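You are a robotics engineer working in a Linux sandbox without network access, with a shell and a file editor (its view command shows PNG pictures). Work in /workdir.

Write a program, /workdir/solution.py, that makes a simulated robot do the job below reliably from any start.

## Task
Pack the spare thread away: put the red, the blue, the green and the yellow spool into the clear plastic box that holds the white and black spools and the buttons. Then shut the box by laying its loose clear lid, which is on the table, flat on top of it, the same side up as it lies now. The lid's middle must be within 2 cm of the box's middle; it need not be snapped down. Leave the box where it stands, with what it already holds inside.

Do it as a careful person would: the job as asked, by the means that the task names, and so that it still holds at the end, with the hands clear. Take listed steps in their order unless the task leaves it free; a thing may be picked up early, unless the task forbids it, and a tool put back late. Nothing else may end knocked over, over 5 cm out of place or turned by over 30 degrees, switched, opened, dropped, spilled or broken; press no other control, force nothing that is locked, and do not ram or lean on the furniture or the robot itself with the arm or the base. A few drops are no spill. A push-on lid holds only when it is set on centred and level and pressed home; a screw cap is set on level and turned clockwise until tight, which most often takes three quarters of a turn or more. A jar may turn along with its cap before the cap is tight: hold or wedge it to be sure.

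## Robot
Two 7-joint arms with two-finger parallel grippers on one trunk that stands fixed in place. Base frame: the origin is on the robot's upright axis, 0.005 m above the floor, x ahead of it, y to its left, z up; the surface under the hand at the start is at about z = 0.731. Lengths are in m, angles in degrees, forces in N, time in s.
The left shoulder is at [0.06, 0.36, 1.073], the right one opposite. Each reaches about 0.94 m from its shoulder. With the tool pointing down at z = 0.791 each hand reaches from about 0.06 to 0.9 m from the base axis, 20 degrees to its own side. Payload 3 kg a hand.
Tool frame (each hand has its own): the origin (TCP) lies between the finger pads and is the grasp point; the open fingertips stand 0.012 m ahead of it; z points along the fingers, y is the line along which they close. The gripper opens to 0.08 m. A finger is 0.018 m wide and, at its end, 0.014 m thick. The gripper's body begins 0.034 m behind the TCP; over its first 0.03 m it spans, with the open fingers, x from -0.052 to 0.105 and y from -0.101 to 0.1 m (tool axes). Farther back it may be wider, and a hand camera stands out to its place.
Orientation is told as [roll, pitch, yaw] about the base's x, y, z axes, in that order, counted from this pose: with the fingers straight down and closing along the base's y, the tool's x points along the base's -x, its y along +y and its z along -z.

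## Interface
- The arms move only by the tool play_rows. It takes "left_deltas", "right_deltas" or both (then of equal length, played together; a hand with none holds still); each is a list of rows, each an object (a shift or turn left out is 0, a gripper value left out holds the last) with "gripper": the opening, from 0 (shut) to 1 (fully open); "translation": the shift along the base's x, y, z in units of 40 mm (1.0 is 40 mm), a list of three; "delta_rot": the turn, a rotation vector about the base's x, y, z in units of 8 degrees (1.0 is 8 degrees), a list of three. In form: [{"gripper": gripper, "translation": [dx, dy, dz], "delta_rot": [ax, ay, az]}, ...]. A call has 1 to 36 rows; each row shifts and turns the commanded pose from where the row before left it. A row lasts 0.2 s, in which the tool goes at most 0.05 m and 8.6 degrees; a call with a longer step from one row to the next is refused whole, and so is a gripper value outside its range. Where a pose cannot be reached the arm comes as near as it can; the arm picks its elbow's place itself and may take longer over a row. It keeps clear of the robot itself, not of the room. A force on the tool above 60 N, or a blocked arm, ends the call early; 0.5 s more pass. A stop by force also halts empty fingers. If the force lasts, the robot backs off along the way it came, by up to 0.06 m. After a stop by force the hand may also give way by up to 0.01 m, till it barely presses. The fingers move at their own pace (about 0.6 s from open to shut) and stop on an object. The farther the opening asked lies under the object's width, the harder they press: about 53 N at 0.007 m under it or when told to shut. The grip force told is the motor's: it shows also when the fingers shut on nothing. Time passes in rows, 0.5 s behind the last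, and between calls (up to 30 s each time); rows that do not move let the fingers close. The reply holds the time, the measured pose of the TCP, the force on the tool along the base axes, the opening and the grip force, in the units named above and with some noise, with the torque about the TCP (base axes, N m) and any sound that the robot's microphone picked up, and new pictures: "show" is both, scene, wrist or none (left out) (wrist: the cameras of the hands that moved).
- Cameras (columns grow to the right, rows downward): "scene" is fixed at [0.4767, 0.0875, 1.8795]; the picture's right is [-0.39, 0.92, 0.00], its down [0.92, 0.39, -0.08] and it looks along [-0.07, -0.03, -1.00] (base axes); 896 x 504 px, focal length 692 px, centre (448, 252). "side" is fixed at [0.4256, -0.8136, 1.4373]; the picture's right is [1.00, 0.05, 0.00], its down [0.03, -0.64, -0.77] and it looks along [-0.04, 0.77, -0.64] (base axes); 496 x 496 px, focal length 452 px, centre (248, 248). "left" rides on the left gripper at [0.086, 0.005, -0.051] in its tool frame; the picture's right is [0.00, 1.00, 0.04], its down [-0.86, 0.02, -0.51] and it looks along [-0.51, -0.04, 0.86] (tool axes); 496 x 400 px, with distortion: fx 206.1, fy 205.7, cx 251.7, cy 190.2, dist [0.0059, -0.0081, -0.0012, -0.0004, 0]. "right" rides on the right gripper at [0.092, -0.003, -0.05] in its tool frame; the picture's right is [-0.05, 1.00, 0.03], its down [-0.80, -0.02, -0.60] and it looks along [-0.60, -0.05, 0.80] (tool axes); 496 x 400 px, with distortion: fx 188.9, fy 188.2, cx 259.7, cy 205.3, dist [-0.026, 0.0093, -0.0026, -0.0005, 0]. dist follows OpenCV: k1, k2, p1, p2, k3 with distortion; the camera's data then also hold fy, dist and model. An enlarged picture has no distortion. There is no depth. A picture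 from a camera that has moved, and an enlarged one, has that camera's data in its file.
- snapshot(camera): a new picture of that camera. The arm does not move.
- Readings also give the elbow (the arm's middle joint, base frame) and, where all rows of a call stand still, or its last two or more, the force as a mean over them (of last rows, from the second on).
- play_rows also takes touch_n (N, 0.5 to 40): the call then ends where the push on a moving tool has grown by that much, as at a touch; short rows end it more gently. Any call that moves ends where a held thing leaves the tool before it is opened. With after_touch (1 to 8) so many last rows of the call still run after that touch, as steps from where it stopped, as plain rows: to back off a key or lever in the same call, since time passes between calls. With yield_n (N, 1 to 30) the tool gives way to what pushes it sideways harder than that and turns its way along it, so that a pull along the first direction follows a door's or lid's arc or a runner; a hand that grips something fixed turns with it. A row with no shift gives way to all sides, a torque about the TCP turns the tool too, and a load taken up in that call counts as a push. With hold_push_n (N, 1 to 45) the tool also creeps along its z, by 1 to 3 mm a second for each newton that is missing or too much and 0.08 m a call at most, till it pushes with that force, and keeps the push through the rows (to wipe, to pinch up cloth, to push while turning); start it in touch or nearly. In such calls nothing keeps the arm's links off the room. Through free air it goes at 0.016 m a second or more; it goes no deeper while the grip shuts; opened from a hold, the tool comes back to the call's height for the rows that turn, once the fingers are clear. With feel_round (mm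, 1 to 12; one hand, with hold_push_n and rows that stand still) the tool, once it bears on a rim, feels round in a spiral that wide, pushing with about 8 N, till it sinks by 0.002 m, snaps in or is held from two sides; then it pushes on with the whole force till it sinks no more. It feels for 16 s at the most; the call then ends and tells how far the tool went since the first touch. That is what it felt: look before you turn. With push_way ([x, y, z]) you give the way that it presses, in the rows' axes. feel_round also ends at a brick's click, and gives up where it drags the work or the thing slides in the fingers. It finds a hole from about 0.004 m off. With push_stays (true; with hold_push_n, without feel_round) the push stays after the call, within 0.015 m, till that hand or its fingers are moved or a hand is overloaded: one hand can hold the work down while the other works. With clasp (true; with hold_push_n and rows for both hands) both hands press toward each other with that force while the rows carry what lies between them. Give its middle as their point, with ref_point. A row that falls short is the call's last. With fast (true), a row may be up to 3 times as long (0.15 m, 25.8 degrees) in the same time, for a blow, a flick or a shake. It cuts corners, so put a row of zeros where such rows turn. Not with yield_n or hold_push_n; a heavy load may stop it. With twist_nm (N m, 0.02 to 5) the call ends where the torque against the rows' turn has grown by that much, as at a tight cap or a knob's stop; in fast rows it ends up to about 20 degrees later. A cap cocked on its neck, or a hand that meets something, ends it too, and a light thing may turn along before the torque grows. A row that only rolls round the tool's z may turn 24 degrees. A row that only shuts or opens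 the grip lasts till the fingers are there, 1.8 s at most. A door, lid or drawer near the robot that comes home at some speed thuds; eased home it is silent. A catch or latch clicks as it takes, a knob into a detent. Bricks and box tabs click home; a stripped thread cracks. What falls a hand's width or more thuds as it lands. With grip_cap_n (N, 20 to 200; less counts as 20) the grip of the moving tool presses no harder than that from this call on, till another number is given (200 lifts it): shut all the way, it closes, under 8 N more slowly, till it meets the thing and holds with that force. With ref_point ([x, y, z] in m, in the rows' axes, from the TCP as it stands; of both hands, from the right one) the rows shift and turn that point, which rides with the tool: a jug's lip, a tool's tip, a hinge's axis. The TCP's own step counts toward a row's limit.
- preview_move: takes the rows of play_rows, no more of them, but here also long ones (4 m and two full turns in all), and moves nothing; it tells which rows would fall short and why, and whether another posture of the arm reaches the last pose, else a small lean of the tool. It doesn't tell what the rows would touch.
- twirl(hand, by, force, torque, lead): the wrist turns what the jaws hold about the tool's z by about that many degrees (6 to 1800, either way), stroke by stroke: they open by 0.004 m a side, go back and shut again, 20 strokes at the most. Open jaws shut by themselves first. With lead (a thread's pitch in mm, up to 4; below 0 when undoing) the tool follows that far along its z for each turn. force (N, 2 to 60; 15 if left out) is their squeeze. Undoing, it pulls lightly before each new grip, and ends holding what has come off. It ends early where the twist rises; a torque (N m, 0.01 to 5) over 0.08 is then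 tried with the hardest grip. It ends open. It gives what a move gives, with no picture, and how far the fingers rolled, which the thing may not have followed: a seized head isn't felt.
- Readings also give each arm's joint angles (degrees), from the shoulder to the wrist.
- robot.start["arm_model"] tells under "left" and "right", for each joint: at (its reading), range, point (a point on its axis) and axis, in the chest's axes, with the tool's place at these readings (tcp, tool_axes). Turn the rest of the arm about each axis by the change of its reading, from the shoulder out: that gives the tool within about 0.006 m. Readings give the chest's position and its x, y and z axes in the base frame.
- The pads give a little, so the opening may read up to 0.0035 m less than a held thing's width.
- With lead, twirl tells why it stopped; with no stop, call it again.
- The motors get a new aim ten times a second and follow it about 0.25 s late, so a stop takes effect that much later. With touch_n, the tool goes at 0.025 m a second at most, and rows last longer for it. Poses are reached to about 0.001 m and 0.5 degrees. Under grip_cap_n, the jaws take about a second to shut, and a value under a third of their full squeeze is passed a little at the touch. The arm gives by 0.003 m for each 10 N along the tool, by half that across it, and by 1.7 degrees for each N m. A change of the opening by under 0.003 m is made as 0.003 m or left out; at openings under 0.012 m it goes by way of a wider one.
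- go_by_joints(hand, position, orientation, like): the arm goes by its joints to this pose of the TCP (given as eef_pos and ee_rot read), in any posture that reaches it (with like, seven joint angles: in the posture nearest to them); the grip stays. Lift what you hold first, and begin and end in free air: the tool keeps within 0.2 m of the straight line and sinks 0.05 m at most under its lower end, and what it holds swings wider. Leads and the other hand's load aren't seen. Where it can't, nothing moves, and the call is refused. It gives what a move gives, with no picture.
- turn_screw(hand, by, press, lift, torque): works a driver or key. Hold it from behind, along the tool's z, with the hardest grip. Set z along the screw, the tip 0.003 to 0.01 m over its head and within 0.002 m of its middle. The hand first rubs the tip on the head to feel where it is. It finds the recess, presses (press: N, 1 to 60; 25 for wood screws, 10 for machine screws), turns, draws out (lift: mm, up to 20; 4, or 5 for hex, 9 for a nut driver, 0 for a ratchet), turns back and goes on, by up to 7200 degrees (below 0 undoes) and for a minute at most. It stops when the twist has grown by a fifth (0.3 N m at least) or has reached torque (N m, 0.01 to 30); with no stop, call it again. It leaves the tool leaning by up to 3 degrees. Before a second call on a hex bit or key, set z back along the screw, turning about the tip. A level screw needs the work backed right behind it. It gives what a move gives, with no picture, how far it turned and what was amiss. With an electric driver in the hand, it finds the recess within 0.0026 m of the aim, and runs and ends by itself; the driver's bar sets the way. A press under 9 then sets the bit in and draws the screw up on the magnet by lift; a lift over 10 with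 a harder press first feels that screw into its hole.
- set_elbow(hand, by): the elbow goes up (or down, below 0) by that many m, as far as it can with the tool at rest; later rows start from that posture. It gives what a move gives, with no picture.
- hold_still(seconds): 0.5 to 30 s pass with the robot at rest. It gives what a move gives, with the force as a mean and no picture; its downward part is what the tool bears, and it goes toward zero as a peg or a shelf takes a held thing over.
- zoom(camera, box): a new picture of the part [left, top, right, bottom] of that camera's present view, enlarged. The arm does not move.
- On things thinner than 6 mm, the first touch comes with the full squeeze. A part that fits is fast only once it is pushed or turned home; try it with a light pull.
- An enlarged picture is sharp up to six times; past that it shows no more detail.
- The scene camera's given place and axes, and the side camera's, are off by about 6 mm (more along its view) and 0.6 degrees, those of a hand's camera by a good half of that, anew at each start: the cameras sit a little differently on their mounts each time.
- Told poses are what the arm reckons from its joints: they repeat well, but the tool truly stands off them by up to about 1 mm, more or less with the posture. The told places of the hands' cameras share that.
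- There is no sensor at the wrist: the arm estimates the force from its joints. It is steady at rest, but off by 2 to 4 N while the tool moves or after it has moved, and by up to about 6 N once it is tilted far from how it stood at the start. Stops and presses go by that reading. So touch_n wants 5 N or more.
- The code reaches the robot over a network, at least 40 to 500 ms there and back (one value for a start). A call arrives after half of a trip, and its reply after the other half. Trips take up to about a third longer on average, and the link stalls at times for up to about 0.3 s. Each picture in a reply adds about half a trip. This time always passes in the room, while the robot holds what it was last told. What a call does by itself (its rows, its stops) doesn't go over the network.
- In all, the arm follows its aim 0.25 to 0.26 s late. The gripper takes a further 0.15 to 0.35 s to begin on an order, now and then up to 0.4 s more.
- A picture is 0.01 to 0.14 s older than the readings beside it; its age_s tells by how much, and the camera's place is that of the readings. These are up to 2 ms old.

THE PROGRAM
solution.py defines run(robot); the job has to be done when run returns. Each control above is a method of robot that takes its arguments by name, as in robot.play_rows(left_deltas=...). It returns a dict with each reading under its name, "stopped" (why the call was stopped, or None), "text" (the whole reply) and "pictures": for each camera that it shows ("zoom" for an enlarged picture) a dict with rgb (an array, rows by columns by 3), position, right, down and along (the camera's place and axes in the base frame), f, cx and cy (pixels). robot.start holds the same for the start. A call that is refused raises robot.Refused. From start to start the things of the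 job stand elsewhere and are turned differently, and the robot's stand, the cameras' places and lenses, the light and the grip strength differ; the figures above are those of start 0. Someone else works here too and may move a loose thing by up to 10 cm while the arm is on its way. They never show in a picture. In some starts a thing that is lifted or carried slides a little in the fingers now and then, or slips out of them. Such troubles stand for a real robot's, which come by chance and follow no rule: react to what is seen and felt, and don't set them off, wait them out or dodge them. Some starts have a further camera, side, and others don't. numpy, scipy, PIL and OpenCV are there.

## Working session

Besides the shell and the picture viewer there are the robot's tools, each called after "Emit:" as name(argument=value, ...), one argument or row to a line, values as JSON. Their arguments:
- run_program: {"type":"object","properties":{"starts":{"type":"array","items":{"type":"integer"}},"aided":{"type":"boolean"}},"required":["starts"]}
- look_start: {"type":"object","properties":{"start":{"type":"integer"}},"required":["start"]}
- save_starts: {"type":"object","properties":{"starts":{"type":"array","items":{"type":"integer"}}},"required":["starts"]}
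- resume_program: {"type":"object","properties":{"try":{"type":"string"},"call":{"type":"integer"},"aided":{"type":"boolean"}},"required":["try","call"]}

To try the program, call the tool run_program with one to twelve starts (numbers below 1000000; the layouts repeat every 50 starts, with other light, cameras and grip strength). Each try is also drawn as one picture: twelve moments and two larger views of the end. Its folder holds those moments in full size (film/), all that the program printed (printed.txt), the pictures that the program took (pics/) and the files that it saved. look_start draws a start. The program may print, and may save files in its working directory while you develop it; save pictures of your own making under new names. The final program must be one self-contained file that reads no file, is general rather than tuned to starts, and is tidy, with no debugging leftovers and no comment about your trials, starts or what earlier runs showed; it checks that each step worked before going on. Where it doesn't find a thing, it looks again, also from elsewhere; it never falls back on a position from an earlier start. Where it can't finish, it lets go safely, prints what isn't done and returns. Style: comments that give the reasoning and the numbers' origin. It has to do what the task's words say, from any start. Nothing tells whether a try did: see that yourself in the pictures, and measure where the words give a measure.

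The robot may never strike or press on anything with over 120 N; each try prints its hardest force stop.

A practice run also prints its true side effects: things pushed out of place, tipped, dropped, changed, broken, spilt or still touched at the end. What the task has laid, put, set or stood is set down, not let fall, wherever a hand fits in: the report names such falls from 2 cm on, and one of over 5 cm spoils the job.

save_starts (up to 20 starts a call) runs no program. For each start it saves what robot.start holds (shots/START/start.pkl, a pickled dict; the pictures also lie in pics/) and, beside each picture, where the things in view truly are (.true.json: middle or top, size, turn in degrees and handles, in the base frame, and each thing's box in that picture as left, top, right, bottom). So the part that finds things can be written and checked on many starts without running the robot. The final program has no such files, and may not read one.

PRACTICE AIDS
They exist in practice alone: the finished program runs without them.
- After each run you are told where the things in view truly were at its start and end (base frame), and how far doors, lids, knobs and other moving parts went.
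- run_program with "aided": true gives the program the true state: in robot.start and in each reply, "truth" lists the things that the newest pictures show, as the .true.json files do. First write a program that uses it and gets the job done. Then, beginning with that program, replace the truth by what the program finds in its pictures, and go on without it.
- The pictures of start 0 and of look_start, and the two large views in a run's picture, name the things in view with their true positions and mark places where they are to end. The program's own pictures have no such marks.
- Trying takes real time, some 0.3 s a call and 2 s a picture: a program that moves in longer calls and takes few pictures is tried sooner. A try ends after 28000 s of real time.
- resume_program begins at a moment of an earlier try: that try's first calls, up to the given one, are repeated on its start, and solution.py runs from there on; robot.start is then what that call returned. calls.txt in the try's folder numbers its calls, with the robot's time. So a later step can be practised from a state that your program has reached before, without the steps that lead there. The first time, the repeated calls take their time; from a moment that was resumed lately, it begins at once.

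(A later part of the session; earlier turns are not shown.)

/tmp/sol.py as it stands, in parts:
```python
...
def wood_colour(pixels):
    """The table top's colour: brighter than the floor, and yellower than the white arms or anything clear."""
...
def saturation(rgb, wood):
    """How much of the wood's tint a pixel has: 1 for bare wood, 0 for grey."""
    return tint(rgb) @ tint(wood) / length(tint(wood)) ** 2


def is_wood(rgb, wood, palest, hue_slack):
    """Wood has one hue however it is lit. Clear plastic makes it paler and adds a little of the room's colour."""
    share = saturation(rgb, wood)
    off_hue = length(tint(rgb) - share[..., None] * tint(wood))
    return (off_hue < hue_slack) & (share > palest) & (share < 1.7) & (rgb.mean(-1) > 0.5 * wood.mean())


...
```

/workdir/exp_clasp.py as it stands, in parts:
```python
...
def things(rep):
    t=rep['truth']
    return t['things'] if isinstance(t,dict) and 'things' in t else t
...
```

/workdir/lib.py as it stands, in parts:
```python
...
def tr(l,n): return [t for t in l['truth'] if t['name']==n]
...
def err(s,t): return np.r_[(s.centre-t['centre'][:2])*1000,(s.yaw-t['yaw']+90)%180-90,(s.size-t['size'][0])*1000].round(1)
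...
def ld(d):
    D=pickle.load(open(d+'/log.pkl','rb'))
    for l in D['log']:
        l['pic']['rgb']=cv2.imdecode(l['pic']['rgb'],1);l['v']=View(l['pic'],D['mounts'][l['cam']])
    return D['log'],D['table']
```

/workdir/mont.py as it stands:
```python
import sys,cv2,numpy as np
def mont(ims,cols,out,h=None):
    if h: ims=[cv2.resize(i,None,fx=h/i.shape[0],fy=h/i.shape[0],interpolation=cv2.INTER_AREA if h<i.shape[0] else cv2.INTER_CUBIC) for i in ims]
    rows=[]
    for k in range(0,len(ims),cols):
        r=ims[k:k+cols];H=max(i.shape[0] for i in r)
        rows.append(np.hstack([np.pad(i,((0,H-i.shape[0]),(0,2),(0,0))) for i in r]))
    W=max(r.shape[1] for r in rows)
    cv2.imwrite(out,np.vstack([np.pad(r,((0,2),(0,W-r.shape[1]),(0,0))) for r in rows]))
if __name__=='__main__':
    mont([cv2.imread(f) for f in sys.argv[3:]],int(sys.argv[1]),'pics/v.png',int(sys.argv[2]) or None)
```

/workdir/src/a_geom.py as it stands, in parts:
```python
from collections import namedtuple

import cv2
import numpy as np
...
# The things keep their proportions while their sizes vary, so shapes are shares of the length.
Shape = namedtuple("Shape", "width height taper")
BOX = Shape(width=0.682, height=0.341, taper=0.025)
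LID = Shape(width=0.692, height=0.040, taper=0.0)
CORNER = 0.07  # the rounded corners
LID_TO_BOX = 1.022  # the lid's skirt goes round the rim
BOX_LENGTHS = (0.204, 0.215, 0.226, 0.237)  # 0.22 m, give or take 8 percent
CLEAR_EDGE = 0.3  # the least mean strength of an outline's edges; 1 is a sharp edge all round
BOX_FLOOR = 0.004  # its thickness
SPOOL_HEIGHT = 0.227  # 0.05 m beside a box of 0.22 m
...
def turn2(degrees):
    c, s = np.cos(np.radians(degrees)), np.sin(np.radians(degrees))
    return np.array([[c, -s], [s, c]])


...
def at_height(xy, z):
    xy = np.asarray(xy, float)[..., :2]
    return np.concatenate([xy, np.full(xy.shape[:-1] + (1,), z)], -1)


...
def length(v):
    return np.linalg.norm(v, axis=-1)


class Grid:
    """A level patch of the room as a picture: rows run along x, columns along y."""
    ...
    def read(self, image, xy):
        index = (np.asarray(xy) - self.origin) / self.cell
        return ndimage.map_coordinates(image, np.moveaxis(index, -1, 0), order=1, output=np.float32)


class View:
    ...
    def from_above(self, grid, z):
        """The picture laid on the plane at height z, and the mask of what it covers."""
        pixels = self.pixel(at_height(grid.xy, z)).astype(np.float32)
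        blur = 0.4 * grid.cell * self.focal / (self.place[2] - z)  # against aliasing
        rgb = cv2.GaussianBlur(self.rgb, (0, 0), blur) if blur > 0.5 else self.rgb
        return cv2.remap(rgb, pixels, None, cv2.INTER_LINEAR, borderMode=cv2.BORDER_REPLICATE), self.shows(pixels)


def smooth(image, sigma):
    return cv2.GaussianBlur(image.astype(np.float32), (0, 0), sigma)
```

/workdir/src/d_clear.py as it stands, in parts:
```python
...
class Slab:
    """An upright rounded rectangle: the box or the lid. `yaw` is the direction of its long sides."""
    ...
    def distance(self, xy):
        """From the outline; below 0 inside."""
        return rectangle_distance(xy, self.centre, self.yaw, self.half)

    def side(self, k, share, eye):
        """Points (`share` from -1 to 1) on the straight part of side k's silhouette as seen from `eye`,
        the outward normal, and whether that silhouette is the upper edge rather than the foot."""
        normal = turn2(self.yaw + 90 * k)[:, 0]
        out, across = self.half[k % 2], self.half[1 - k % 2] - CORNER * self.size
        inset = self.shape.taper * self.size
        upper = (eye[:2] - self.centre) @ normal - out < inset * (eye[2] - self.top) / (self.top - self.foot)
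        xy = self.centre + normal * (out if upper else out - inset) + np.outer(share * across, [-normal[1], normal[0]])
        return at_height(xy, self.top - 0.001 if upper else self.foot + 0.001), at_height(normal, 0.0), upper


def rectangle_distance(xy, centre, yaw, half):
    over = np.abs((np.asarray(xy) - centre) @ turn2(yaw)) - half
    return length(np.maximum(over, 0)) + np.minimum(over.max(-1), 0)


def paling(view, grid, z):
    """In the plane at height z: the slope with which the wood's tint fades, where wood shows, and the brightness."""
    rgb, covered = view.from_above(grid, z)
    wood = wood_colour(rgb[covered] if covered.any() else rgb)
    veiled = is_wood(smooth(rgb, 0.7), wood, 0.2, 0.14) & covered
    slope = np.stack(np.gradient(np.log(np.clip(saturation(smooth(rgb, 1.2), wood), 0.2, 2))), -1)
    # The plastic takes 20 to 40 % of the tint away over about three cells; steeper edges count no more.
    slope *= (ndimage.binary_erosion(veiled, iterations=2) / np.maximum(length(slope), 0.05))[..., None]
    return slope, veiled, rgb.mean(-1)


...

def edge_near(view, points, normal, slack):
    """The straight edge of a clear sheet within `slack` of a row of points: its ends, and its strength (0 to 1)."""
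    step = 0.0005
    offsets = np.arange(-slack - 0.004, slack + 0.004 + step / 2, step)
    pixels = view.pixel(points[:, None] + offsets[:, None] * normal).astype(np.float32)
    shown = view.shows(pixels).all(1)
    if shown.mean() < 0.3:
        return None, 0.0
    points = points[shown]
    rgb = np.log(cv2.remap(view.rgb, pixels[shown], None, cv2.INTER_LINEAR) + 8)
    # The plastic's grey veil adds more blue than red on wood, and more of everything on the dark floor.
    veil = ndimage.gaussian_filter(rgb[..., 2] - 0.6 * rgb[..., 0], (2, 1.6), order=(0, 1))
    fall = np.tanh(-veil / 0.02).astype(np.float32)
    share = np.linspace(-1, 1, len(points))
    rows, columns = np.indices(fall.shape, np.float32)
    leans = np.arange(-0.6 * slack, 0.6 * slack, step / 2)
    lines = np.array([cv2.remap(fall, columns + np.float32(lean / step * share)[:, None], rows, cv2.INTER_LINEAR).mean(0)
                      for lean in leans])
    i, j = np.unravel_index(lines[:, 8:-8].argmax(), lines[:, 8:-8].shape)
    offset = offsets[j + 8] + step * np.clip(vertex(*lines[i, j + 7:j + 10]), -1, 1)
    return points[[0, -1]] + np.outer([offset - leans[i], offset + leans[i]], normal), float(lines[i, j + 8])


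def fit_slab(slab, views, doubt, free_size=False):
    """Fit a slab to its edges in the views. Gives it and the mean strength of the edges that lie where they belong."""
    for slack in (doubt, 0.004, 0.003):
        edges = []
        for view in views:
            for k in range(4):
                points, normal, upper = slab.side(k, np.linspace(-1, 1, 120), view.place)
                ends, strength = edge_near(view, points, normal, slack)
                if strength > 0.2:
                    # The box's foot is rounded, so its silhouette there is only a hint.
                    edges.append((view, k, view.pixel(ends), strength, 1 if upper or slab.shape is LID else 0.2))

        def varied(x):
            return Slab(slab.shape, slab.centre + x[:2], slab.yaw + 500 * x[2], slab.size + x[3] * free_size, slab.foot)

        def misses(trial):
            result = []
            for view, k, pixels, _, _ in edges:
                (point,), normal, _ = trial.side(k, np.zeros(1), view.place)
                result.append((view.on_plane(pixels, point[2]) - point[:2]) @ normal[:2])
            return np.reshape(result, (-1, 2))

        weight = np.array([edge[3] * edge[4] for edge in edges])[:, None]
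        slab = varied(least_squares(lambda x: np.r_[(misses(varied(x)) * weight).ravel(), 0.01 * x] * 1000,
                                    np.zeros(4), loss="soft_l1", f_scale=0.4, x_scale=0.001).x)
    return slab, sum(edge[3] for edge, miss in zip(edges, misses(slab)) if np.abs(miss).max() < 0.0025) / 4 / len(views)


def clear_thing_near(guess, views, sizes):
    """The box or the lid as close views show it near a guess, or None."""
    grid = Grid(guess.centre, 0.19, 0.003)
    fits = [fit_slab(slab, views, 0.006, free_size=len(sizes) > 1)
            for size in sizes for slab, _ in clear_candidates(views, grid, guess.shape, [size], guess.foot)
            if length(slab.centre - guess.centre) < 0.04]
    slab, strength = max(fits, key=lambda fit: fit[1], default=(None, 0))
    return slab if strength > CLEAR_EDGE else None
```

```bash
cd /workdir; cat dev.py hook_lid.py lib.py showlog.py; cat exp1.py
```

```text
# ======================= development only
import pickle as _pk, time as _tm, traceback as _tb, sys as _sys
_run=run
_LOG=[];_T={}
def _r(v,n=3): return np.round(np.asarray(v,float),n).tolist()
class _Spy:
    def __init__(s,r):
        s.r=r;s.start=r.start;s.Refused=r.Refused;s.out=open('log.txt','w');s.clock=0;s.n=0;s.truth=r.start.get('truth',[]);s.last={}
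    def p(s,*a): print(f'{s.n}|{s.clock}',*a,file=s.out,flush=True)
    def __getattr__(s,name):
        def f(**k):
            s.n+=1
            rep=getattr(s.r,name)(**k);s.clock=rep.get('clock',s.clock)
            if rep.get('stopped'): s.p('STOP',name,rep['stopped'][:100])
            for l in rep['text'].split('\n'):
                if 'reach' in l or 'sound' in l or 'heard' in l: s.p('TEXT',l[:200])
            if name=='zoom':
                fr=_sys._getframe(2);tag=fr.f_code.co_name
                if tag in('overhead_views','lookouts','<listcomp>'): tag=fr.f_back.f_code.co_name
                s.truth=rep.get('truth',[])
                pic=dict(rep['pictures']['zoom']);pic['rgb']=cv2.imencode('.png',pic['rgb'])[1]
                _LOG.append(dict(cam=k['camera'],tag=tag,pic=pic,truth=s.truth,n=s.n))
            return rep
        return f
def run(robot):
    spy=_Spy(robot);G=globals();J={}
    def tru(n): return [t for t in spy.truth if t['name']==n]
    def serr(s):
        if s is None: return None
        t=tru('clear sewing box' if s.shape is BOX else 'sewing box lid')
        if not t: return _r([*s.centre,s.yaw,s.size],4)
        t=t[0];return 'err',_r(np.r_[(s.centre-t['centre'][:2])*1000,(s.yaw-t['yaw']+90)%180-90,(s.size-t['size'][0])*1000],1)
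    def sp(S):
        T=np.array([t['centre'][:2] for t in tru('thread spool')]).reshape(-1,2)
        return ' '.join(f"{(s.colour or '-')[0]}{'' if s.axis is None else 'L%d'%s.axis}({s.xy[0]:.3f},{s.xy[1]:.3f})"+(f"e{length(T-s.xy).min()*1000:.0f}" if len(T) else '') for s in S)
    def wrap(o,n,fn):
        f=G[n] if o is None else getattr(o,n)
        def g(*a,**k):
            r=f(*a,**k);spy.p(f'[{len(_LOG)-1}]',n,*fn(r,*a));return r
        if o is None: G[n]=g
        else: setattr(o,n,g)
    def hs(a,h): return h[0],_r(a.pose(h).place,4),a.state[h+'_force'],a.gap(h)
    wrap(Job,'__init__',lambda r,j,_:[J.update(j=j)])
    wrap(None,'rough_table_height',lambda r,*a:[_r(r)])
    wrap(None,'calibrate',lambda r,*a:[_r(r[0],4),r[1]])
    wrap(None,'fit_slab',lambda r,*a:[serr(r[0]),r[1]])
    wrap(Job,'inspect_box',lambda r,j,g:[r,serr(j.room.box),sp(j.room.inside),_r(j.room.spool_height or 0,4),[t['size'][2] for t in tru('thread spool')][:1],len(j.room.litter),[t['foot_top_z'] for t in tru('clear sewing box')]])
    wrap(Job,'note_spools',lambda r,*a:[sp(r)])
    wrap(Room,'best_grip',lambda r,m,s:[sp([s]),r[0],_r(r[1].place),round(yaw_of(r[1])),_r(r[1].axes[2,2],2),'clear',_r(m.clearance(r[1],r[2]+.022,[o for o in m.outside if o.colour!=s.colour])),_r(posture(r[0],r[1]),2)])
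    def spotinfo(r,m,h,g,rad,op):
        P=finger_points(op);xy=(P@r.axes.T+r.place)[:,:2]
        return [_r(r.place),round(yaw_of(r)),'own,wall,fing,litter',_r([min([m.from_spool(s,r.place[:2]) for s in m.inside])-rad,-m.box.distance(xy).max(),min([m.from_spool(s,xy[P[:,2]>-.01]).min() for s in m.inside]),length(m.litter-r.place[:2]).min(initial=1)-rad])]
    wrap(Room,'best_spot',spotinfo)
    wrap(Room,'best_push',lambda r,m,l:[_r(m.clasp_fault(l)),r and (r[0],_r(r[1].place),_r(r[2].place-r[1].place),_r(r[1].axes[2,2],2),_r(m.fault(r[0],r[1])))])
    wrap(Room,'lid_path',lambda r,m,l:[_r(l.centre),_r(r[4].centre),_r(r[-1].centre),round(r[-1].yaw-l.yaw),_r(max(strain(h,p) for at in r for h,p in clasp_poses(at,0).items())),'fault',_r(m.clasp_fault(l))])
    wrap(Arms,'feel',lambda r,a,h,g:[r,h[0],_r((a.pose(h).place-g.place)*1000,1),a.state[h+'_force'],a.gap(h)])
    wrap(Job,'box_in_place',lambda r,*a:[r])
    wrap(Job,'squeeze',lambda r,j,l,i:[_r(r,1),*[_r(j.arms.force(h)-i[h],0) for h in HANDS]])
    #HOOK
    t0=_tm.process_time()
    try: _run(spy)
    except Exception: print(_tb.format_exc()[-700:])
    finally:
        spy.p('END cpu',round(_tm.process_time()-t0))
        _pk.dump(dict(log=_LOG,mounts=J['j'].arms.mounts,table=J['j'].room.table),open('log.pkl','wb'))
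    def quick(j):
        a,m=j.arms,j.room;a.park(*HANDS);a.look('scene');b=tru('clear sewing box')[0]
        m.table=b['foot_top_z'][0];a.free_air=m.table+.2;m.box=Slab(BOX,b['centre'][:2],b['yaw'],b['size'][0],m.table);m.spool_height=.05
    def lidtruth(j):
        j.arms.park(*HANDS);j.arms.look('scene');t=tru('sewing box lid')[0]
        return Slab(LID,t['centre'][:2],t['yaw']%180,t['size'][0]-.002,j.room.table)
    Job.survey=quick;Job.pack_spools=lambda j:None;Job.find_lid=lidtruth
    def lidinfo(r,j,l,i):
        a=j.arms;T=spy.r.snapshot(camera='left')['truth'];t=[t for t in T if t['name']=='sewing box lid']
        P=clasp_poses(l,0)
        return [t and (_r((t[0]['centre']-at_height(l.centre,l.foot+.0045))*1000,0),round((t[0]['yaw']-l.yaw+90)%180-90),t[0]['tilt'])]+[(_r((a.pose(h).place-P[h].place)@P[h].axes*1000,1),_r(Rotation.from_matrix(P[h].axes.T@a.pose(h).axes).as_rotvec(degrees=True),1)) for h in HANDS]
    wrap(Job,'squeeze',lidinfo)
import glob,pickle,time,sys
src=''.join(open(f).read() for f in sorted(glob.glob('/workdir/src/*.py')))
open('/tmp/sol.py','w').write(src)
exec(compile(src,'/tmp/sol.py','exec'))
from mont import mont
np.set_printoptions(precision=4,suppress=True,linewidth=170)
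def load(d):
    L=pickle.load(open(d+'/log.pkl','rb'))
    mounts={c:np.zeros(6) for c in('scene','left','right')}
    for l in L:
        p=l['pic']
        if 'dist' in p:
            K=np.array([[p['f'],0,p['cx']-.5],[0,p['fy'],p['cy']-.5],[0,0,1]]);K2=K.copy();K2[1,1]=p['f']
            p['rgb']=cv2.undistort(p['rgb'],K,np.array(p['dist']),None,K2)
        l['v']=View(p,mounts[l['cam']])
    return L,mounts
def tr(l,n): return [t for t in l['truth'] if t['name']==n]
def loadcal(d):
    L,m=load(d)
    z,q=rough_table_height(L[0]['v'],L[6]['v'],[.48,.3])
    pairs=[(l['v'],s['v'],[.48,.3 if l['cam']=='left' else -.33]) for l in L if l['tag']=='survey' for s in (L[2:4] if l['cam']=='left' else L[1:3])]
    z,n=calibrate(pairs,m,z)
    return L,z
def err(s,t): return np.r_[(s.centre-t['centre'][:2])*1000,(s.yaw-t['yaw']+90)%180-90,(s.size-t['size'][0])*1000].round(1)
def draw(v,slabs):
    im=np.ascontiguousarray(v.rgb[...,::-1].astype(np.uint8))
    for s,c in zip(slabs,((0,0,255),(255,0,0),(0,255,0))):
        for k in range(4):
            for p in v.pixel(s.side(k,np.linspace(-1,1,9),v.place)[0]):
                if np.abs(p).max()<5000: cv2.circle(im,tuple(np.round(p).astype(int)),1,c,-1)
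    return im
def drawsp(v,S,z,h,im=None):
    im=np.ascontiguousarray(v.rgb[...,::-1].astype(np.uint8)) if im is None else im
    for s in S:
        p=v.pixel(at_height(s.xy,z+(h if s.axis is None else h/4)))
        cv2.putText(im,(s.colour or 'n')[0]+('' if s.axis is None else 'L'),(int(p[0])+8,int(p[1])),0,.6,(255,255,0),2);cv2.circle(im,(int(p[0]),int(p[1])),2,(255,255,0),-1)
    return im
def ld(d):
    D=pickle.load(open(d+'/log.pkl','rb'))
    for l in D['log']:
        l['pic']['rgb']=cv2.imdecode(l['pic']['rgb'],1);l['v']=View(l['pic'],D['mounts'][l['cam']])
    return D['log'],D['table']
import sys,pickle
from mont import *
L=pickle.load(open(sys.argv[1]+'/log.pkl','rb'))['log']
if len(sys.argv)==2: print(' '.join(f"{i}:{l['cam'][0]}-{l['tag']}" for i,l in enumerate(L)))
else: mont([cv2.imdecode(L[int(i)]['pic']['rgb'],1)[...,::-1] for i in sys.argv[4:]],int(sys.argv[2]),'pics/v.png',int(sys.argv[3]) or None)

def run(robot):
    j=Job(robot);a,m=j.arms,j.room;out=open('log.txt','w')
    def T(n,cam='left'): return [t for t in robot.snapshot(camera=cam)['truth'] if t['name']==n][0]
    a.park(*HANDS);b=T('clear sewing box','scene');t=T('sewing box lid','scene')
    m.table=b['foot_top_z'][0];a.free_air=m.table+.2
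    c0=np.array([t['centre'][0]+.06,-.25]);first=True
    for lean,op,sq,lift in VARIANTS:
        lid=Slab(LID,t['centre'][:2],t['yaw']%180,t['size'][0]-.002,m.table)
        def P(l,o): return {"left": edge_pose(l,0,o,lean), "right": edge_pose(l,2,o,lean)}
        a.fingers('left',op[0]);a.fingers('right',op[1])
        if first:
            for h,p in reversed(P(lid,.014).items()): a.fly(h,shifted(p,.1*UP))
        first=False
        a.move({h:shifted(p,.02*UP) for h,p in P(lid,.014).items()})
        lev={h:j.touch_table(h,p)+(lift-.0015)*UP for h,p in P(lid,.014).items()}
        def hold(l,o,step,ang=1.5): a.move({h:shifted(p,lev[h]) for h,p in P(l,o).items()},step,ang)
        hold(lid,.014,.002);idle={h:a.force(h) for h in HANDS}
        hold(lid,sq,.002)
        def info(l):
            t=T('sewing box lid');z=np.mean([a.pose(h).place[2]-(p.place[2]+lev[h][2]-lift) for h,p in P(l,0).items()])
            return f"({(t['centre'][2]-l.foot-.0045-z)*1000:.1f},{t['tilt']:.0f},{j.squeeze(l,idle):.0f}N)"
        R=[info(lid)];up=lid.moved(lid.centre,foot=m.table+.025);hold(up,sq,.005);R.append(info(up))
        a.state=robot.hold_still(seconds=30);R+=[info(up),'|']
        for k in range(5):
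            for s in(1,-1):
                up=lid.moved(c0+[0,.08*s],90+15*s,m.table+.025);hold(up,sq,.008,2)
            R.append(info(up))
            if j.squeeze(up,idle)<4:break
        print(lean,op,sq,lift,[round(lev[h][2]*1000,1) for h in HANDS],*R)
        if j.squeeze(up,idle)>4:
            up=lid.moved(c0,90,m.table+.025);hold(up,sq,.008,2);up=up.moved(c0,foot=m.table+.004);hold(up,sq,.003)
        hold(up,.02,.004);a.move({h:shifted(a.aim[h],.06*UP) for h in HANDS});t=T('sewing box lid')
```

```bash
cd /workdir; cat t11.py; echo ------; cat t13.py; echo -----; cat mont.py; ls runs; cat runs/012*/printed.txt; ls shots | tr '\n' ' '; nproc
```

```text
from lib import *
import lib
F=[];_f=fit_slab
def fs(*a,**k):
    r=_f(*a,**k);F.append(r);return r
lib.fit_slab=fs
for d in sys.argv[1:]:
    L,z=ld(d);print(d)
    for tag,name,shape in(('inspect_box','clear sewing box',BOX),('find_lid','sewing box lid',LID)):
        I=[i for i,l in enumerate(L[:-1]) if l['tag']==tag==L[i+1]['tag'] and l['cam']!='scene' and l['cam']==L[i+1]['cam'] and length(l['v'].place-L[i+1]['v'].place)<.095 and length(l['v'].place-L[i+1]['v'].place)>.085]
        size=tr(L[14],'clear sewing box')[0]['size'][0];seen=[]
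        for i in I:
            V=[L[i]['v'],L[i+1]['v']];c=(V[0].place+V[1].place)[:2]/2
            if sum(length(c-q)<.03 for q in seen)>=2: continue
            seen.append(c);t=(tr(L[i],name) or tr(L[14],name))[0];F.clear()
            clear_thing_near(Slab(shape,c,0,size,z),V,BOX_LENGTHS if shape is BOX else [size*LID_TO_BOX])
            print('  ',tag[-3:],i,' '.join(f"{q:.2f}:{np.abs(err(s,t)).max():.0f}" for s,q in F),end=';')
    print()
------
from lib import *
def veilslope(view,grid,z,sig):
    rgb,cov=view.from_above(grid,z);rgb=np.log(smooth(rgb,sig)+8)
    s=-np.stack(np.gradient(rgb[...,2]-.6*rgb[...,0]),-1)
    return s*(cov/np.maximum(length(s),8*grid.cell))[...,None]
feats={'sat3':(.003,4,lambda v,g,z:paling(v,g,z)[0]),'sat2':(.002,2,lambda v,g,z:paling(v,g,z)[0]),'veil2':(.002,2,lambda v,g,z:veilslope(v,g,z,.7)),'veil1.5':(.0015,1,lambda v,g,z:veilslope(v,g,z,.7))}
for d in sys.argv[1:]:
    L,z=ld(d);t=tr(L[14],'clear sewing box')[0];B=Slab(BOX,t['centre'][:2],t['yaw'],t['size'][0]+.0007,z)
    V=[L[i]['v'] for i in(15,16)];print(d[-7:],end=' ')
    for n,(cell,st,f) in feats.items():
      for inset in(.005,.001):
        g=Grid(B.centre,.19,cell);O=[(np.mean([f(v,g,zz) for v in V],0),h) for zz,h in((B.top,B.half),(z,B.half-inset))]
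        S=np.array([np.mean([outline_match(s,cell,h,B.yaw+a+st/2) for s,h in O],0) for a in np.arange(-8,8,st)]).max(0)
        D=length(g.xy-B.centre);print(f'{n if inset>.004 else ""} {S[D<.004].max():.2f}/{S[D>.0075].max():.2f}',end=' ')
    print()
    print('     floor offs',end='')
    for v in V:
        for k in range(4):
            p,n,u=B.side(k,np.linspace(-.9,.9,120),v.place);p[:,2]=z+.001;e,s=edge_near(v,p-.003*n,n,.006);print('  %.2f:%.1f'%(s,((e-p[0])@n*1000).mean()),end='')
    print()
-----
import sys,cv2,numpy as np
def mont(ims,cols,out,h=None):
    if h: ims=[cv2.resize(i,None,fx=h/i.shape[0],fy=h/i.shape[0],interpolation=cv2.INTER_AREA if h<i.shape[0] else cv2.INTER_CUBIC) for i in ims]
    rows=[]
    for k in range(0,len(ims),cols):
        r=ims[k:k+cols];H=max(i.shape[0] for i in r)
        rows.append(np.hstack([np.pad(i,((0,H-i.shape[0]),(0,2),(0,0))) for i in r]))
    W=max(r.shape[1] for r in rows)
    cv2.imwrite(out,np.vstack([np.pad(r,((0,2),(0,W-r.shape[1]),(0,0))) for r in rows]))
if __name__=='__main__':
    mont([cv2.imread(f) for f in sys.argv[3:]],int(sys.argv[1]),'pics/v.png',int(sys.argv[2]) or None)
003_start0
004_start0
005_start0
006_start0
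007_start2
007_start3
007_start8
008_start18
008_start2
008_start21
008_start8
009_start0
009_start1
010_start1
010_start18
010_start2
010_start21
010_start23
010_start6
011_start1
011_start23
012_start23
8 (0.08, 0.08) -0.004 0.0015 [np.float64(-0.7), np.float64(0.1)] (-1.5,0,13N) (-1.6,1,13N) (-2.0,1,14N) | (-26.8,0,-1N)
2 (0.08, 0.08) -0.004 0 [np.float64(-3.9), np.float64(-3.3)] (-0.7,0,12N) (-0.3,0,12N) (-0.3,0,12N) | (-0.4,0,9N) (-0.5,0,12N) (-0.5,0,12N) (-0.5,0,11N) (-0.3,0,11N)
2 (0, 0.08) -0.004 0 [np.float64(-4.2), np.float64(-3.4)] (-0.9,0,14N) (0.3,1,14N) (-0.0,1,13N) | (-0.7,1,12N) (-1.1,1,10N) (-1.2,1,13N) (-0.9,1,12N) (-1.5,1,10N)
2 (0.08, 0.08) -0.008 0 [np.float64(-3.9), np.float64(-3.3)] (-0.8,0,29N) (-0.6,1,25N) (-0.7,1,26N) | (-0.7,1,24N) (-0.7,1,23N) (-0.6,1,23N) (-0.8,1,23N) (-0.6,1,23N)
2 (0.03, 0.03) -0.006 0 [np.float64(-3.9), np.float64(-3.4)] (-0.7,0,21N) (-0.5,1,20N) (-0.4,1,20N) | (-0.5,1,19N) (-0.4,1,18N) (-0.9,1,18N) (-0.8,1,19N) (-0.8,1,19N)
-3 (0.08, 0.08) -0.006 0 [np.float64(-4.7), np.float64(-4.0)] (-0.8,0,22N) (-0.2,1,21N) (-0.3,1,21N) | (-0.4,1,20N) (0.3,1,22N) (-0.9,1,18N) (-0.5,1,20N) (-0.7,1,20N)
8 (0, 0.08) -0.006 0 [np.float64(-2.3), np.float64(-1.6)] (-0.8,0,20N) (-1.4,1,19N) (-1.4,1,19N) | (-1.7,1,19N) (-1.7,1,18N) (-0.9,1,18N) (-1.6,1,20N) (-1.9,1,20N)
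0 1 10 11 12 13 14 15 16 17 18 19 2 20 21 22 23 24 25 26 27 28 29 3 4 5 6 7 8 9 2
```

```bash
cd /workdir; grep -h -o "box_in_place.*" runs/009*/log.txt runs/010*/log.txt | sort | uniq -c; python showlog.py runs/010_start21; tail -32 runs/010_start21/log.txt | cut -c1-200
```

```text
     28 box_in_place True
0:s-survey 1:l-survey 2:r-survey 3:s-survey 4:s-survey 5:s-survey 6:l-survey 7:l-survey 8:l-survey 9:l-survey 10:r-survey 11:r-survey 12:r-survey 13:r-survey 14:s-find_box 15:l-inspect_box 16:l-inspect_box 17:s-next_spool 18:s-next_spool 19:r-reach_for 20:r-reach_for 21:r-pack 22:l-inspect_box 23:l-inspect_box 24:r-reach_for 25:r-reach_for 26:r-pack 27:l-inspect_box 28:l-inspect_box 29:l-reach_for 30:l-reach_for 31:l-pack 32:l-inspect_box 33:l-inspect_box 34:l-reach_for 35:l-reach_for 36:l-pack 37:l-inspect_box 38:l-inspect_box 39:s-find_lid 40:r-find_lid 41:r-find_lid 42:s-find_lid 43:r-find_lid 44:r-find_lid 45:s-find_lid 46:r-find_lid 47:r-find_lid 48:l-lay_lid 49:r-lay_lid 50:l-close_box 51:l-close_box
161|316.1 [38] fit_slab ('err', [0.7, 0.8, -0.3, 0.7]) 4
161|316.1 [38] inspect_box True ('err', [0.7, 0.8, -0.3, 0.7]) -(0.473,-0.061)e1 b(0.499,-0.115)e1 y(0.507,-0.156)e1 g(0.515,-0.034)e1 r(0.523,-0.063)e1 -(0.530,-0.095)e1 0.0475 [0.048] 1889 [[0.735, 
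171|334.8 [41] fit_slab ('err', [0.6, 0.5, -0.3, -2.6]) 4
171|334.8 [41] best_push 0.027 ('right', [0.426, -0.267, 0.755], [-0.004, -0.106, 0.0], -0.82, 0.0)
175|346.6 STOP play_rows stopped in row 13 (right hand): the force on the tool changed by as much as was asked; the commanded
175|346.6 [41] feel True r [0.2, -0.3, 2.8] [0.8, -0.8, 2.4] 0.08
189|370.1 [44] fit_slab ('err', [-0.1, 0.6, -0.2, -2.6]) 4
189|370.1 [44] best_push 0.011 ('right', [0.413, -0.614, 0.755], [0.001, 0.026, 0.0], -0.82, 0.0)
193|381.6 STOP play_rows stopped in row 13 (right hand): the force on the tool changed by as much as was asked; the commanded
193|381.6 [44] feel True r [-0.0, -0.5, 3.2] [0.4, -0.8, 0.6] 0.08
207|402.2 [47] fit_slab ('err', [-0.3, -0.1, 0.4, -2.6]) 4
207|402.2 [47] best_push 0.008 None
217|420.1 [49] fit_slab ('err', [-0.3, -0.8, 0.3, -2.6]) 4
219|426.2 STOP play_rows stopped in row 11 (left hand): the force on the tool changed by as much as was asked; the commanded 
219|426.2 [49] feel True l [0.0, -0.4, 6.1] [-1.2, -1.2, -1.7] 0.08
221|430.4 STOP play_rows stopped in row 11 (right hand): the force on the tool changed by as much as was asked; the commanded
221|430.4 [49] feel True r [-0.2, 0.6, 5.7] [1.2, -0.6, 2.5] 0.08
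223|434.2 [49] squeeze 13.9 [1.0, 14.0, 2.0] [-2.0, -14.0, -2.0]
223|434.2 [49] lid_path [0.42, -0.472] [0.492, -0.336] [0.511, -0.097] 7 0.0 fault 0.007
224|438.3 [49] squeeze 14.0 [1.0, 14.0, 1.0] [-2.0, -14.0, -2.0]
225|440.9 [49] squeeze 14.0 [0.0, 12.0, -0.0] [-2.0, -16.0, -1.0]
226|443.1 [49] squeeze 13.5 [1.0, 12.0, 0.0] [-2.0, -15.0, -2.0]
227|445.3 [49] squeeze 14.1 [-0.0, 12.0, 2.0] [-1.0, -16.0, -0.0]
228|447.3 [49] squeeze 13.7 [0.0, 12.0, 0.0] [-1.0, -15.0, -1.0]
229|449.3 [49] squeeze 13.6 [1.0, 12.0, 1.0] [-2.0, -16.0, -1.0]
230|451.3 [49] squeeze 13.0 [-1.0, 11.0, 0.0] [-0.0, -15.0, -2.0]
231|453.3 [49] squeeze 14.1 [2.0, 12.0, -1.0] [-1.0, -16.0, -2.0]
232|455.4 [49] squeeze 12.9 [1.0, 12.0, -2.0] [0.0, -14.0, -3.0]
233|457.5 [49] squeeze 12.9 [-1.0, 11.0, -0.0] [-1.0, -15.0, -3.0]
234|459.4 [49] squeeze 12.9 [-1.0, 12.0, 0.0] [-1.0, -14.0, -2.0]
235|461.5 [49] squeeze 12.6 [-2.0, 10.0, -0.0] [-0.0, -15.0, -1.0]
246|484.9 END cpu 35
```

```bash
cd /workdir; python showlog.py runs/010_start21 3 420 37 50 36 48 49 46
```

```text
(no output)
```

View /workdir/pics/v.png

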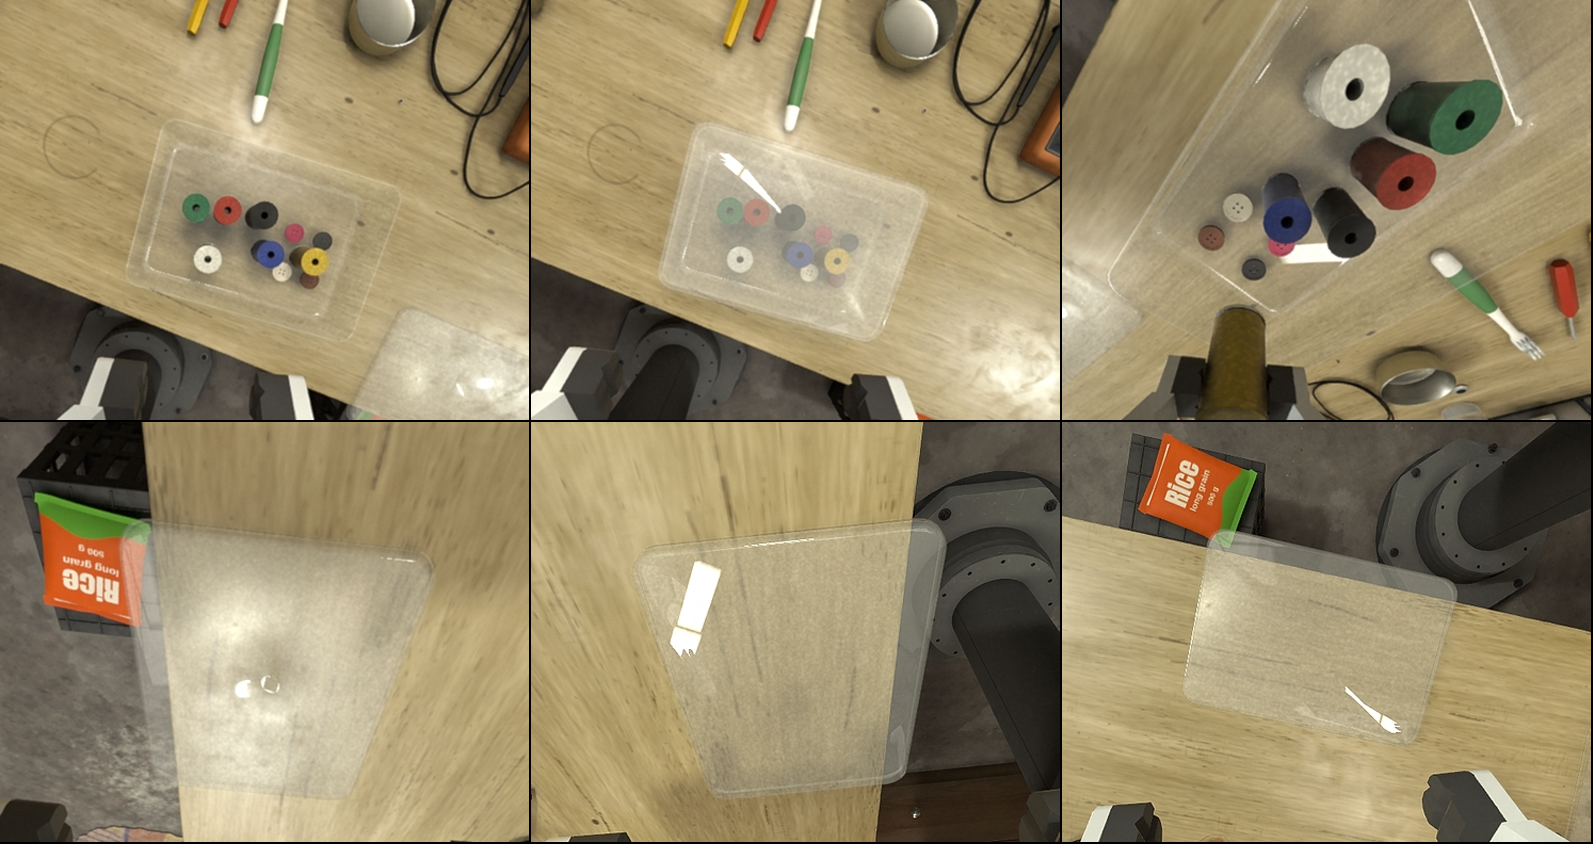

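```bash
cd /workdir; cp -r src src_bak1; python - <<'E'
import re
def sub(f,a,b,n=1):
    s=open(f).read(); assert a in s,(f,a); open(f,'w').write(s.replace(a,b,n))
f='src/a_geom.py'
sub(f,'''Shape = namedtuple("Shape", "width height taper")
BOX = Shape(width=0.682, height=0.341, taper=0.025)
LID = Shape(width=0.692, height=0.040, taper=0.0)''','''Shape = namedtuple("Shape", "width height")
BOX = Shape(width=0.682, height=0.341)
LID = Shape(width=0.692, height=0.040)''')
sub(f,'''BOX_LENGTHS = (0.204, 0.215, 0.226, 0.237)  # 0.22 m, give or take 8 percent
CLEAR_EDGE = 0.3  # the least mean strength of an outline's edges; 1 is a sharp edge all round
''','''BOX_LENGTHS = np.linspace(0.196, 0.244, 13)  # 0.22 m, give or take the stated 8 percent and some more
''')
s=open('src/d_clear.py').read()
a=s.index('    def side(self');b=s.index('def rectangle_distance')
s=s[:a]+'''    def side(self, k, share, eye):
        """Points (`share` from -1 to 1) on the straight part of side k's silhouette as seen from `eye`,
        the outward normal, and whether that silhouette is the upper edge rather than the foot."""
        normal, along = turn2(self.yaw + 90 * k).T
        out, across = self.half[k % 2], self.half[1 - k % 2] - CORNER * self.size
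        upper = (eye[:2] - self.centre) @ normal < out
        xy = self.centre + normal * out + np.outer(share * across, along)
        return at_height(xy, self.top - 0.001 if upper else self.foot + 0.001), at_height(normal, 0.0), upper


'''+s[b:]
a=s.index('def paling');b=s.index('def edge_near')
s=s[:a]+'''def veil(rgb):
    """Grows with each sheet of clear plastic: it adds more blue than red on wood, and more of both on dark things."""
    logs = np.log(rgb + 8)
    return logs[..., 2] - 0.6 * logs[..., 0]


def unveiling(view, grid, z, before=None):
    """In the plane at height z: the way in which the veil thins, or the veil that was added since a view `before`.
    A sheet's edge takes about 0.008 a millimetre away; steeper edges count no more."""
    rgb, covered = view.from_above(grid, z)
    added = veil(smooth(rgb, 0.7)) - (veil(smooth(before.from_above(grid, z)[0], 0.7)) if before else 0)
    slope = -np.stack(np.gradient(added, grid.cell), -1)
    return slope * (covered / np.maximum(length(slope), 8))[..., None]


def paling(view, grid, z):
    """The same for a search among clutter, from the wood's tint alone. Also gives where wood shows, and the grey."""
    rgb, covered = view.from_above(grid, z)
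    wood = wood_colour(rgb[covered] if covered.any() else rgb)
    wooden = is_wood(smooth(rgb, 0.7), wood, 0.2, 0.14) & covered
    slope = np.stack(np.gradient(np.log(np.clip(saturation(smooth(rgb, 1.2), wood), 0.2, 2))), -1)
    # The plastic takes 20 to 40 % of the tint away over about three cells.
    slope *= (ndimage.binary_erosion(wooden, iterations=2) / np.maximum(length(slope), 0.05))[..., None]
    return slope, wooden, rgb.mean(-1)


def outline_match(slope, cell, half, yaw):
    """For each place, the mean outward slope along the straight parts of a rectangle round it."""
    r = int(length(half) / cell) + 1
    kernel = np.zeros((2 * r + 1, 2 * r + 1, 2), np.float32)
    for k, count in enumerate((60, 90, 60, 90)):
        normal, along = turn2(yaw + 90 * k).T
        points = half[k % 2] * normal + np.outer(np.linspace(-0.83, 0.83, count) * half[1 - k % 2], along)
        np.add.at(kernel, tuple(np.round(points / cell).astype(int).T + r), normal / 300)
    return sum(cv2.filter2D(np.float32(slope[..., i]), -1, kernel[..., i], borderType=cv2.BORDER_CONSTANT)
               for i in (0, 1))


def best_outlines(slope_at, grid, shape, sizes, yaws, foot):
    """(match from 0 to 1, slab) for the slabs whose outline the slopes follow, the best first.
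    The box has two outlines, its rim and its floor; matching both keeps one from being taken for the other."""
    best, choice = np.zeros(grid.xy.shape[:2]), np.zeros(grid.xy.shape)
    for size in sizes:
        model = Slab(shape, (0, 0), 0, size, foot)
        slope = (slope_at(model.top) + slope_at(foot)) / 2 if shape is BOX else slope_at(model.top)
        for yaw in yaws:
            match = outline_match(slope, grid.cell, model.half, yaw)
            choice[match > best] = yaw, size
            best = np.maximum(best, match)
    while best.max() > 0.2:
        peak = np.unravel_index(best.argmax(), best.shape)
        yield best[peak], Slab(shape, grid.xy[peak], *choice[peak], foot)
        best[length(grid.xy - grid.xy[peak]) < 0.1] = 0


def clear_candidates(view, grid, shape, sizes, foot):
    """Where a wide view may show the box or the lid, as (slab, dark area inside it), the likeliest first."""
    found = []
    for match, slab in islice(best_outlines(lambda z: paling(view, grid, z)[0], grid, shape, sizes,
                                            range(0, 180, 4), foot), 5):
        _, wooden, grey = paling(view, grid, slab.top)
        inside = slab.distance(grid.xy) < -0.025
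        dark = (grey[inside] < 0.55 * np.median(grey[inside])).sum() * grid.cell ** 2
        found.append((match * min(1, wooden[inside].mean() / 0.6), slab, dark))  # wood must show through
    return [entry[1:] for entry in sorted(found, key=lambda entry: -entry[0])]


'''+s[b:]
s=s.replace('''    rgb = np.log(cv2.remap(view.rgb, pixels[shown], None, cv2.INTER_LINEAR) + 8)
    # The plastic's grey veil adds more blue than red on wood, and more of everything on the dark floor.
    veil = ndimage.gaussian_filter(rgb[..., 2] - 0.6 * rgb[..., 0], (2, 1.6), order=(0, 1))
    fall = np.tanh(-veil / 0.02).astype(np.float32)
''','''    strip = veil(cv2.remap(view.rgb, pixels[shown], None, cv2.INTER_LINEAR))
    fall = np.tanh(-ndimage.gaussian_filter(strip, (2, 1.6), order=(0, 1)) / 0.02).astype(np.float32)
''')
a=s.index('def clear_thing_near')
s=s[:a]+'''def clear_thing_near(guess, views, sizes):
    """The box or the lid as close views show it near a guess, or None."""
    grid = Grid(guess.centre, 0.16, 0.0015)
    match, slab = next(best_outlines(lambda z: np.mean([unveiling(view, grid, z) for view in views], 0), grid,
                                     guess.shape, sizes, guess.yaw + np.arange(-9, 10, 1.5), guess.foot), (0, None))
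    return fit_slab(slab, views, 0.003, free_size=True)[0] if match > 0.4 else None
'''
s=s.replace("for slack in (doubt, 0.004, 0.003):","for slack in (doubt, 0.003):")
open('src/d_clear.py','w').write(s)
sub(f,"from collections import namedtuple\n","from collections import namedtuple\nfrom itertools import islice\n")
E
cat > t11.py <<'E'
from lib import *
import lib
F=[];_f=best_outlines
def fs(*a,**k):
    r=list(islice(_f(*a,**k),1));F[:]=r;return iter(r)
lib.best_outlines=fs
for d in sys.argv[1:]:
    L,z=ld(d);print(d)
    for tag,name,shape in(('inspect_box','clear sewing box',BOX),('find_lid','sewing box lid',LID)):
        I=[i for i,l in enumerate(L[:-1]) if l['tag']==tag==L[i+1]['tag'] and l['cam']!='scene' and l['cam']==L[i+1]['cam'] and length(l['v'].place-L[i+1]['v'].place)<.095 and length(l['v'].place-L[i+1]['v'].place)>.085]
        seen=[]
        for i in I:
            V=[L[i]['v'],L[i+1]['v']];c=(V[0].place+V[1].place)[:2]/2
            if sum(length(c-q)<.03 for q in seen)>=1+(shape is BOX): continue
            seen.append(c);t=(tr(L[i],name) or tr(L[14],name))[0];F.clear();t0=time.time()
            s=clear_thing_near(Slab(shape,c,t['yaw']+3.7,.22,z),V,BOX_LENGTHS*(1 if shape is BOX else LID_TO_BOX))
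            print('  ',tag[-3:],i,*[f"{q:.2f}:{err(s,t)}" for q,s in F],s and err(s,t),round(time.time()-t0,1))
E
python t11.py runs/009* runs/010*
```

```text
runs/009_start0
   box 15 0.95:[ 0.2 -0.5 -0.8 -1. ] [ 0.   0.3 -0.5  0.6] 1.7
   box 22 0.91:[-0.2 -0.1 -0.8 -1. ] [ 0.1  0.2 -0.5  0.6] 1.5
   lid 40 0.99:[-0.9 -0.5  0.7 -4.3] [-0.5 -0.6 -0.3 -2.7] 1.4
runs/009_start1
   box 15 0.76:[ 0.5 -0.8  0.7 -0. ] [0.1 0.  0.3 0.9] 1.5
   box 22 0.76:[ 0.1 -1.3 -0.8 -0. ] [ 0.1 -0.7 -0.6  0.9] 1.5
   lid 40 0.98:[-0.5 -0.6  0.7 -7. ] [-0.2  0.1  0.  -3.5] 1.4
   lid 42 0.58:[343.9 252.7  -0.8 -31.5] [343.4 252.4  -3.3 -27.3] 1.4
   lid 45 0.49:[336.9 769.2   8.2 -39.7] [334.4 770.3  10.2 -43. ] 1.4
   lid 47 0.44:[168.5 702.2  -0.8 -23.3] [168.4 702.2  -1.8 -22.2] 1.4
   lid 50 0.53:[307.8 468.3   0.7 -11.1] [308.3 468.4   0.4  -9.5] 1.4
   lid 52 0.48:[261.  537.5  -3.8 -35.6] [258.3 530.3  -4.7 -40.6] 1.5
   lid 55 0.54:[281.3 237.9   6.7  -2.9] [282.8 235.    6.6   1.1] 1.5
   lid 57 0.98:[-0.7 -0.1  0.7 -7. ] [ 0.   0.3  0.  -3.6] 1.5
   lid 62 0.51:[279.8 106.8  -2.3  -2.9] [280.  108.   -1.3  -2.2] 1.5
   lid 97 0.48:[308.6 571.8   3.7 -15.2] [309.3 571.3   2.  -13.2] 1.4
   lid 102 0.44:[ 74.6 529.8  -3.8 -31.5] [ 74.4 530.7  -3.3 -30.9] 1.4
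runs/010_start1
   box 15 0.74:[-0.4 -0.9  0.7 -0. ] [-0.3  0.1  0.3  0.7] 1.5
   box 22 0.75:[ 0.3  0.5  0.7 -0. ] [-0.3  0.1  0.3  0.7] 1.5
   lid 40 0.98:[-0.4  0.8  0.7 -7. ] [-0.   0.4 -0.1 -3.6] 1.4
   lid 43 0.99:[-0.6  0.2  0.7 -7. ] [-0.6  0.6  0.5 -3.7] 1.4
runs/010_start18
   box 15 0.91:[-0.5 -0.6 -0.8  0. ] [-0.5 -0.7 -0.6 -0. ] 1.5
   box 22 0.90:[-0.8 -0.7 -0.8  0. ] [-0.6 -0.8 -0.6 -0. ] 1.5
   lid 40 0.97:[-0.5 -0.8 -0.8 -8.1] [-0.3  0.3 -0.5 -4. ] 1.4
   lid 43 0.98:[-1.5  0.6  0.7 -4. ] [-0.6  0.3  0.3 -3.8] 1.4
runs/010_start2
   box 15 0.68:[ 1.8 -1.3 -0.8  0. ] [ 0.6 -1.4 -0.2 -0.3] 1.5
   box 26 0.67:[ 1.  -2.3 -0.8  0. ] [ 0.9 -1.5 -0.2 -0.2] 1.5
   lid 92 0.79:[-1.7 -2.5  0.7 -6.9] [ 0.1 -0.2  0.5 -3.7] 1.4
   lid 94 0.96:[ 1.8 -0.1  0.7 -6.9] [ 0.8  0.4  0.4 -3.6] 1.5
   lid 97 0.44:[381.6 756.7  12.7 -43.7] [378.5 758.4  16.2 -45.3] 1.5
   lid 99 0.46:[339.6 601.1   3.7 -35.5] [339.5 596.6   5.6 -37.8] 1.5
   lid 102 0.56:[402.4 452.8  -2.3 -27.3] [403.  453.7  -0.5 -25.5] 1.5
   lid 104 0.56:[360.7 562.2   0.7 -31.4] [361.3 558.7  -0.1 -34.2] 1.4
   lid 107 0.98:[-0.6  0.1  0.7 -6.9] [ 0.4  0.1  0.4 -3.7] 1.4
   lid 109 0.60:[329.6 258.   -2.3 -43.7] [328.6 258.8  -3.3 -37.8] 1.4
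   lid 119 0.50:[380.7 761.7  12.7 -43.7] [379.3 756.3  16.1 -46.5] 1.4
   lid 121 0.50:[380.9 756.9  12.7 -43.7] [378.4 757.7  16.  -44.4] 1.5
   lid 124 0.48:[344.2 470.4  -3.8 -35.5] [343.6 469.9  -3.5 -33.7] 1.4
   lid 138 0.54:[380.4 759.4  12.7 -43.7] [379.3 758.6  16.  -44.6] 1.4
   lid 143 0.54:[418.3 587.1  12.7 -43.7] [418.1 586.8  16.1 -44.4] 1.5
   lid 151 0.47:[334.1 667.1   0.7  -6.9] [334.4 667.    1.3  -6.2] 1.4
   lid 157 0.41:[466.4 439.1  12.7 -43.7] [465.1 440.3  16.3 -46.2] 1.4
   lid 163 0.57:[354.  217.9  -0.8 -31.4] [353.5 218.6  -0.5 -25.6] 1.4
   lid 166 0.80:[-0.6 -2.8  0.7 -6.9] [ 0.3 -0.2  0.4 -3.4] 1.4
   lid 168 0.83:[  0.6   3.1   0.7 -11. ] [ 0.1  0.3  0.3 -4. ] 1.4
runs/010_start21
   box 15 0.92:[ 1.7  0.6 -0.8 -1. ] [ 0.8  0.6 -0.2  0.7] 1.6
   box 22 0.93:[ 1.3  0.9 -0.8 -1. ] [ 0.7  0.6 -0.2  0.8] 1.5
   lid 40 0.98:[-0.4  0.9 -0.8 -4.3] [ 0.6  0.5 -0.3 -3. ] 1.4
   lid 43 0.99:[-0.9  0.1 -0.8 -4.3] [-0.2  0.6 -0.2 -3. ] 1.6
runs/010_start23
   box 15 0.82:[ 2.5 -1.6  0.7  1. ] [ 0.9 -1.1  0.2  1.1] 1.5
   box 22 0.83:[ 1.1 -1.5  0.7  1. ] [-0.  -0.9  0.2  0.8] 1.5
   lid 40 0.98:[-2.6 -1.4 -0.8 -6.1] [-1.3 -0.1 -0.3 -2.7] 1.4
runs/010_start6
   box 15 0.89:[-0.1 -0.5  0.7  2. ] [0.3 0.5 0.1 0.8] 1.6
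   box 17 0.30:[308.6 -82.7  12.7 -30. ] None 1.5
   box 20 0.51:[239.4 417.5   3.7 -30. ] [237.2 414.6   3.5 -35.7] 1.6
   box 22 0.60:[240.3 413.8   3.7 -30. ] [240.  411.5   3.5 -36.5] 1.6
   box 25 0.89:[0.8 0.7 0.7 2. ] [0.3 0.3 0.1 0.8] 1.5
   box 30 0.28:[ 296.4 -108.     9.7  -30. ] None 1.7
   box 33 0.25:[ 213.5 -236.2    3.7  -22. ] None 1.5
   box 38 0.29:[ 296.6 -123.    -2.3  -22. ] None 1.5
   box 41 0.51:[238.2 417.5   3.7 -30. ] [237.2 414.8   3.6 -35.4] 1.5
   box 43 0.59:[240.9 415.4   3.7 -30. ] [240.4 411.7   3.5 -36.6] 1.5
   box 51 0.28:[260.5 -98.8  -2.3 -26. ] None 1.5
   box 54 0.25:[ 213.3 -234.6    3.7  -26. ] None 1.5
   box 111 0.28:[266.6  13.2  12.7 -22. ] None 1.5
   box 176 0.28:[264.9  17.9  12.7 -30. ] None 1.6
   box 199 0.61:[1.  1.  0.7 2. ] [ 0.3 -0.1  0.2  1. ] 1.6
```

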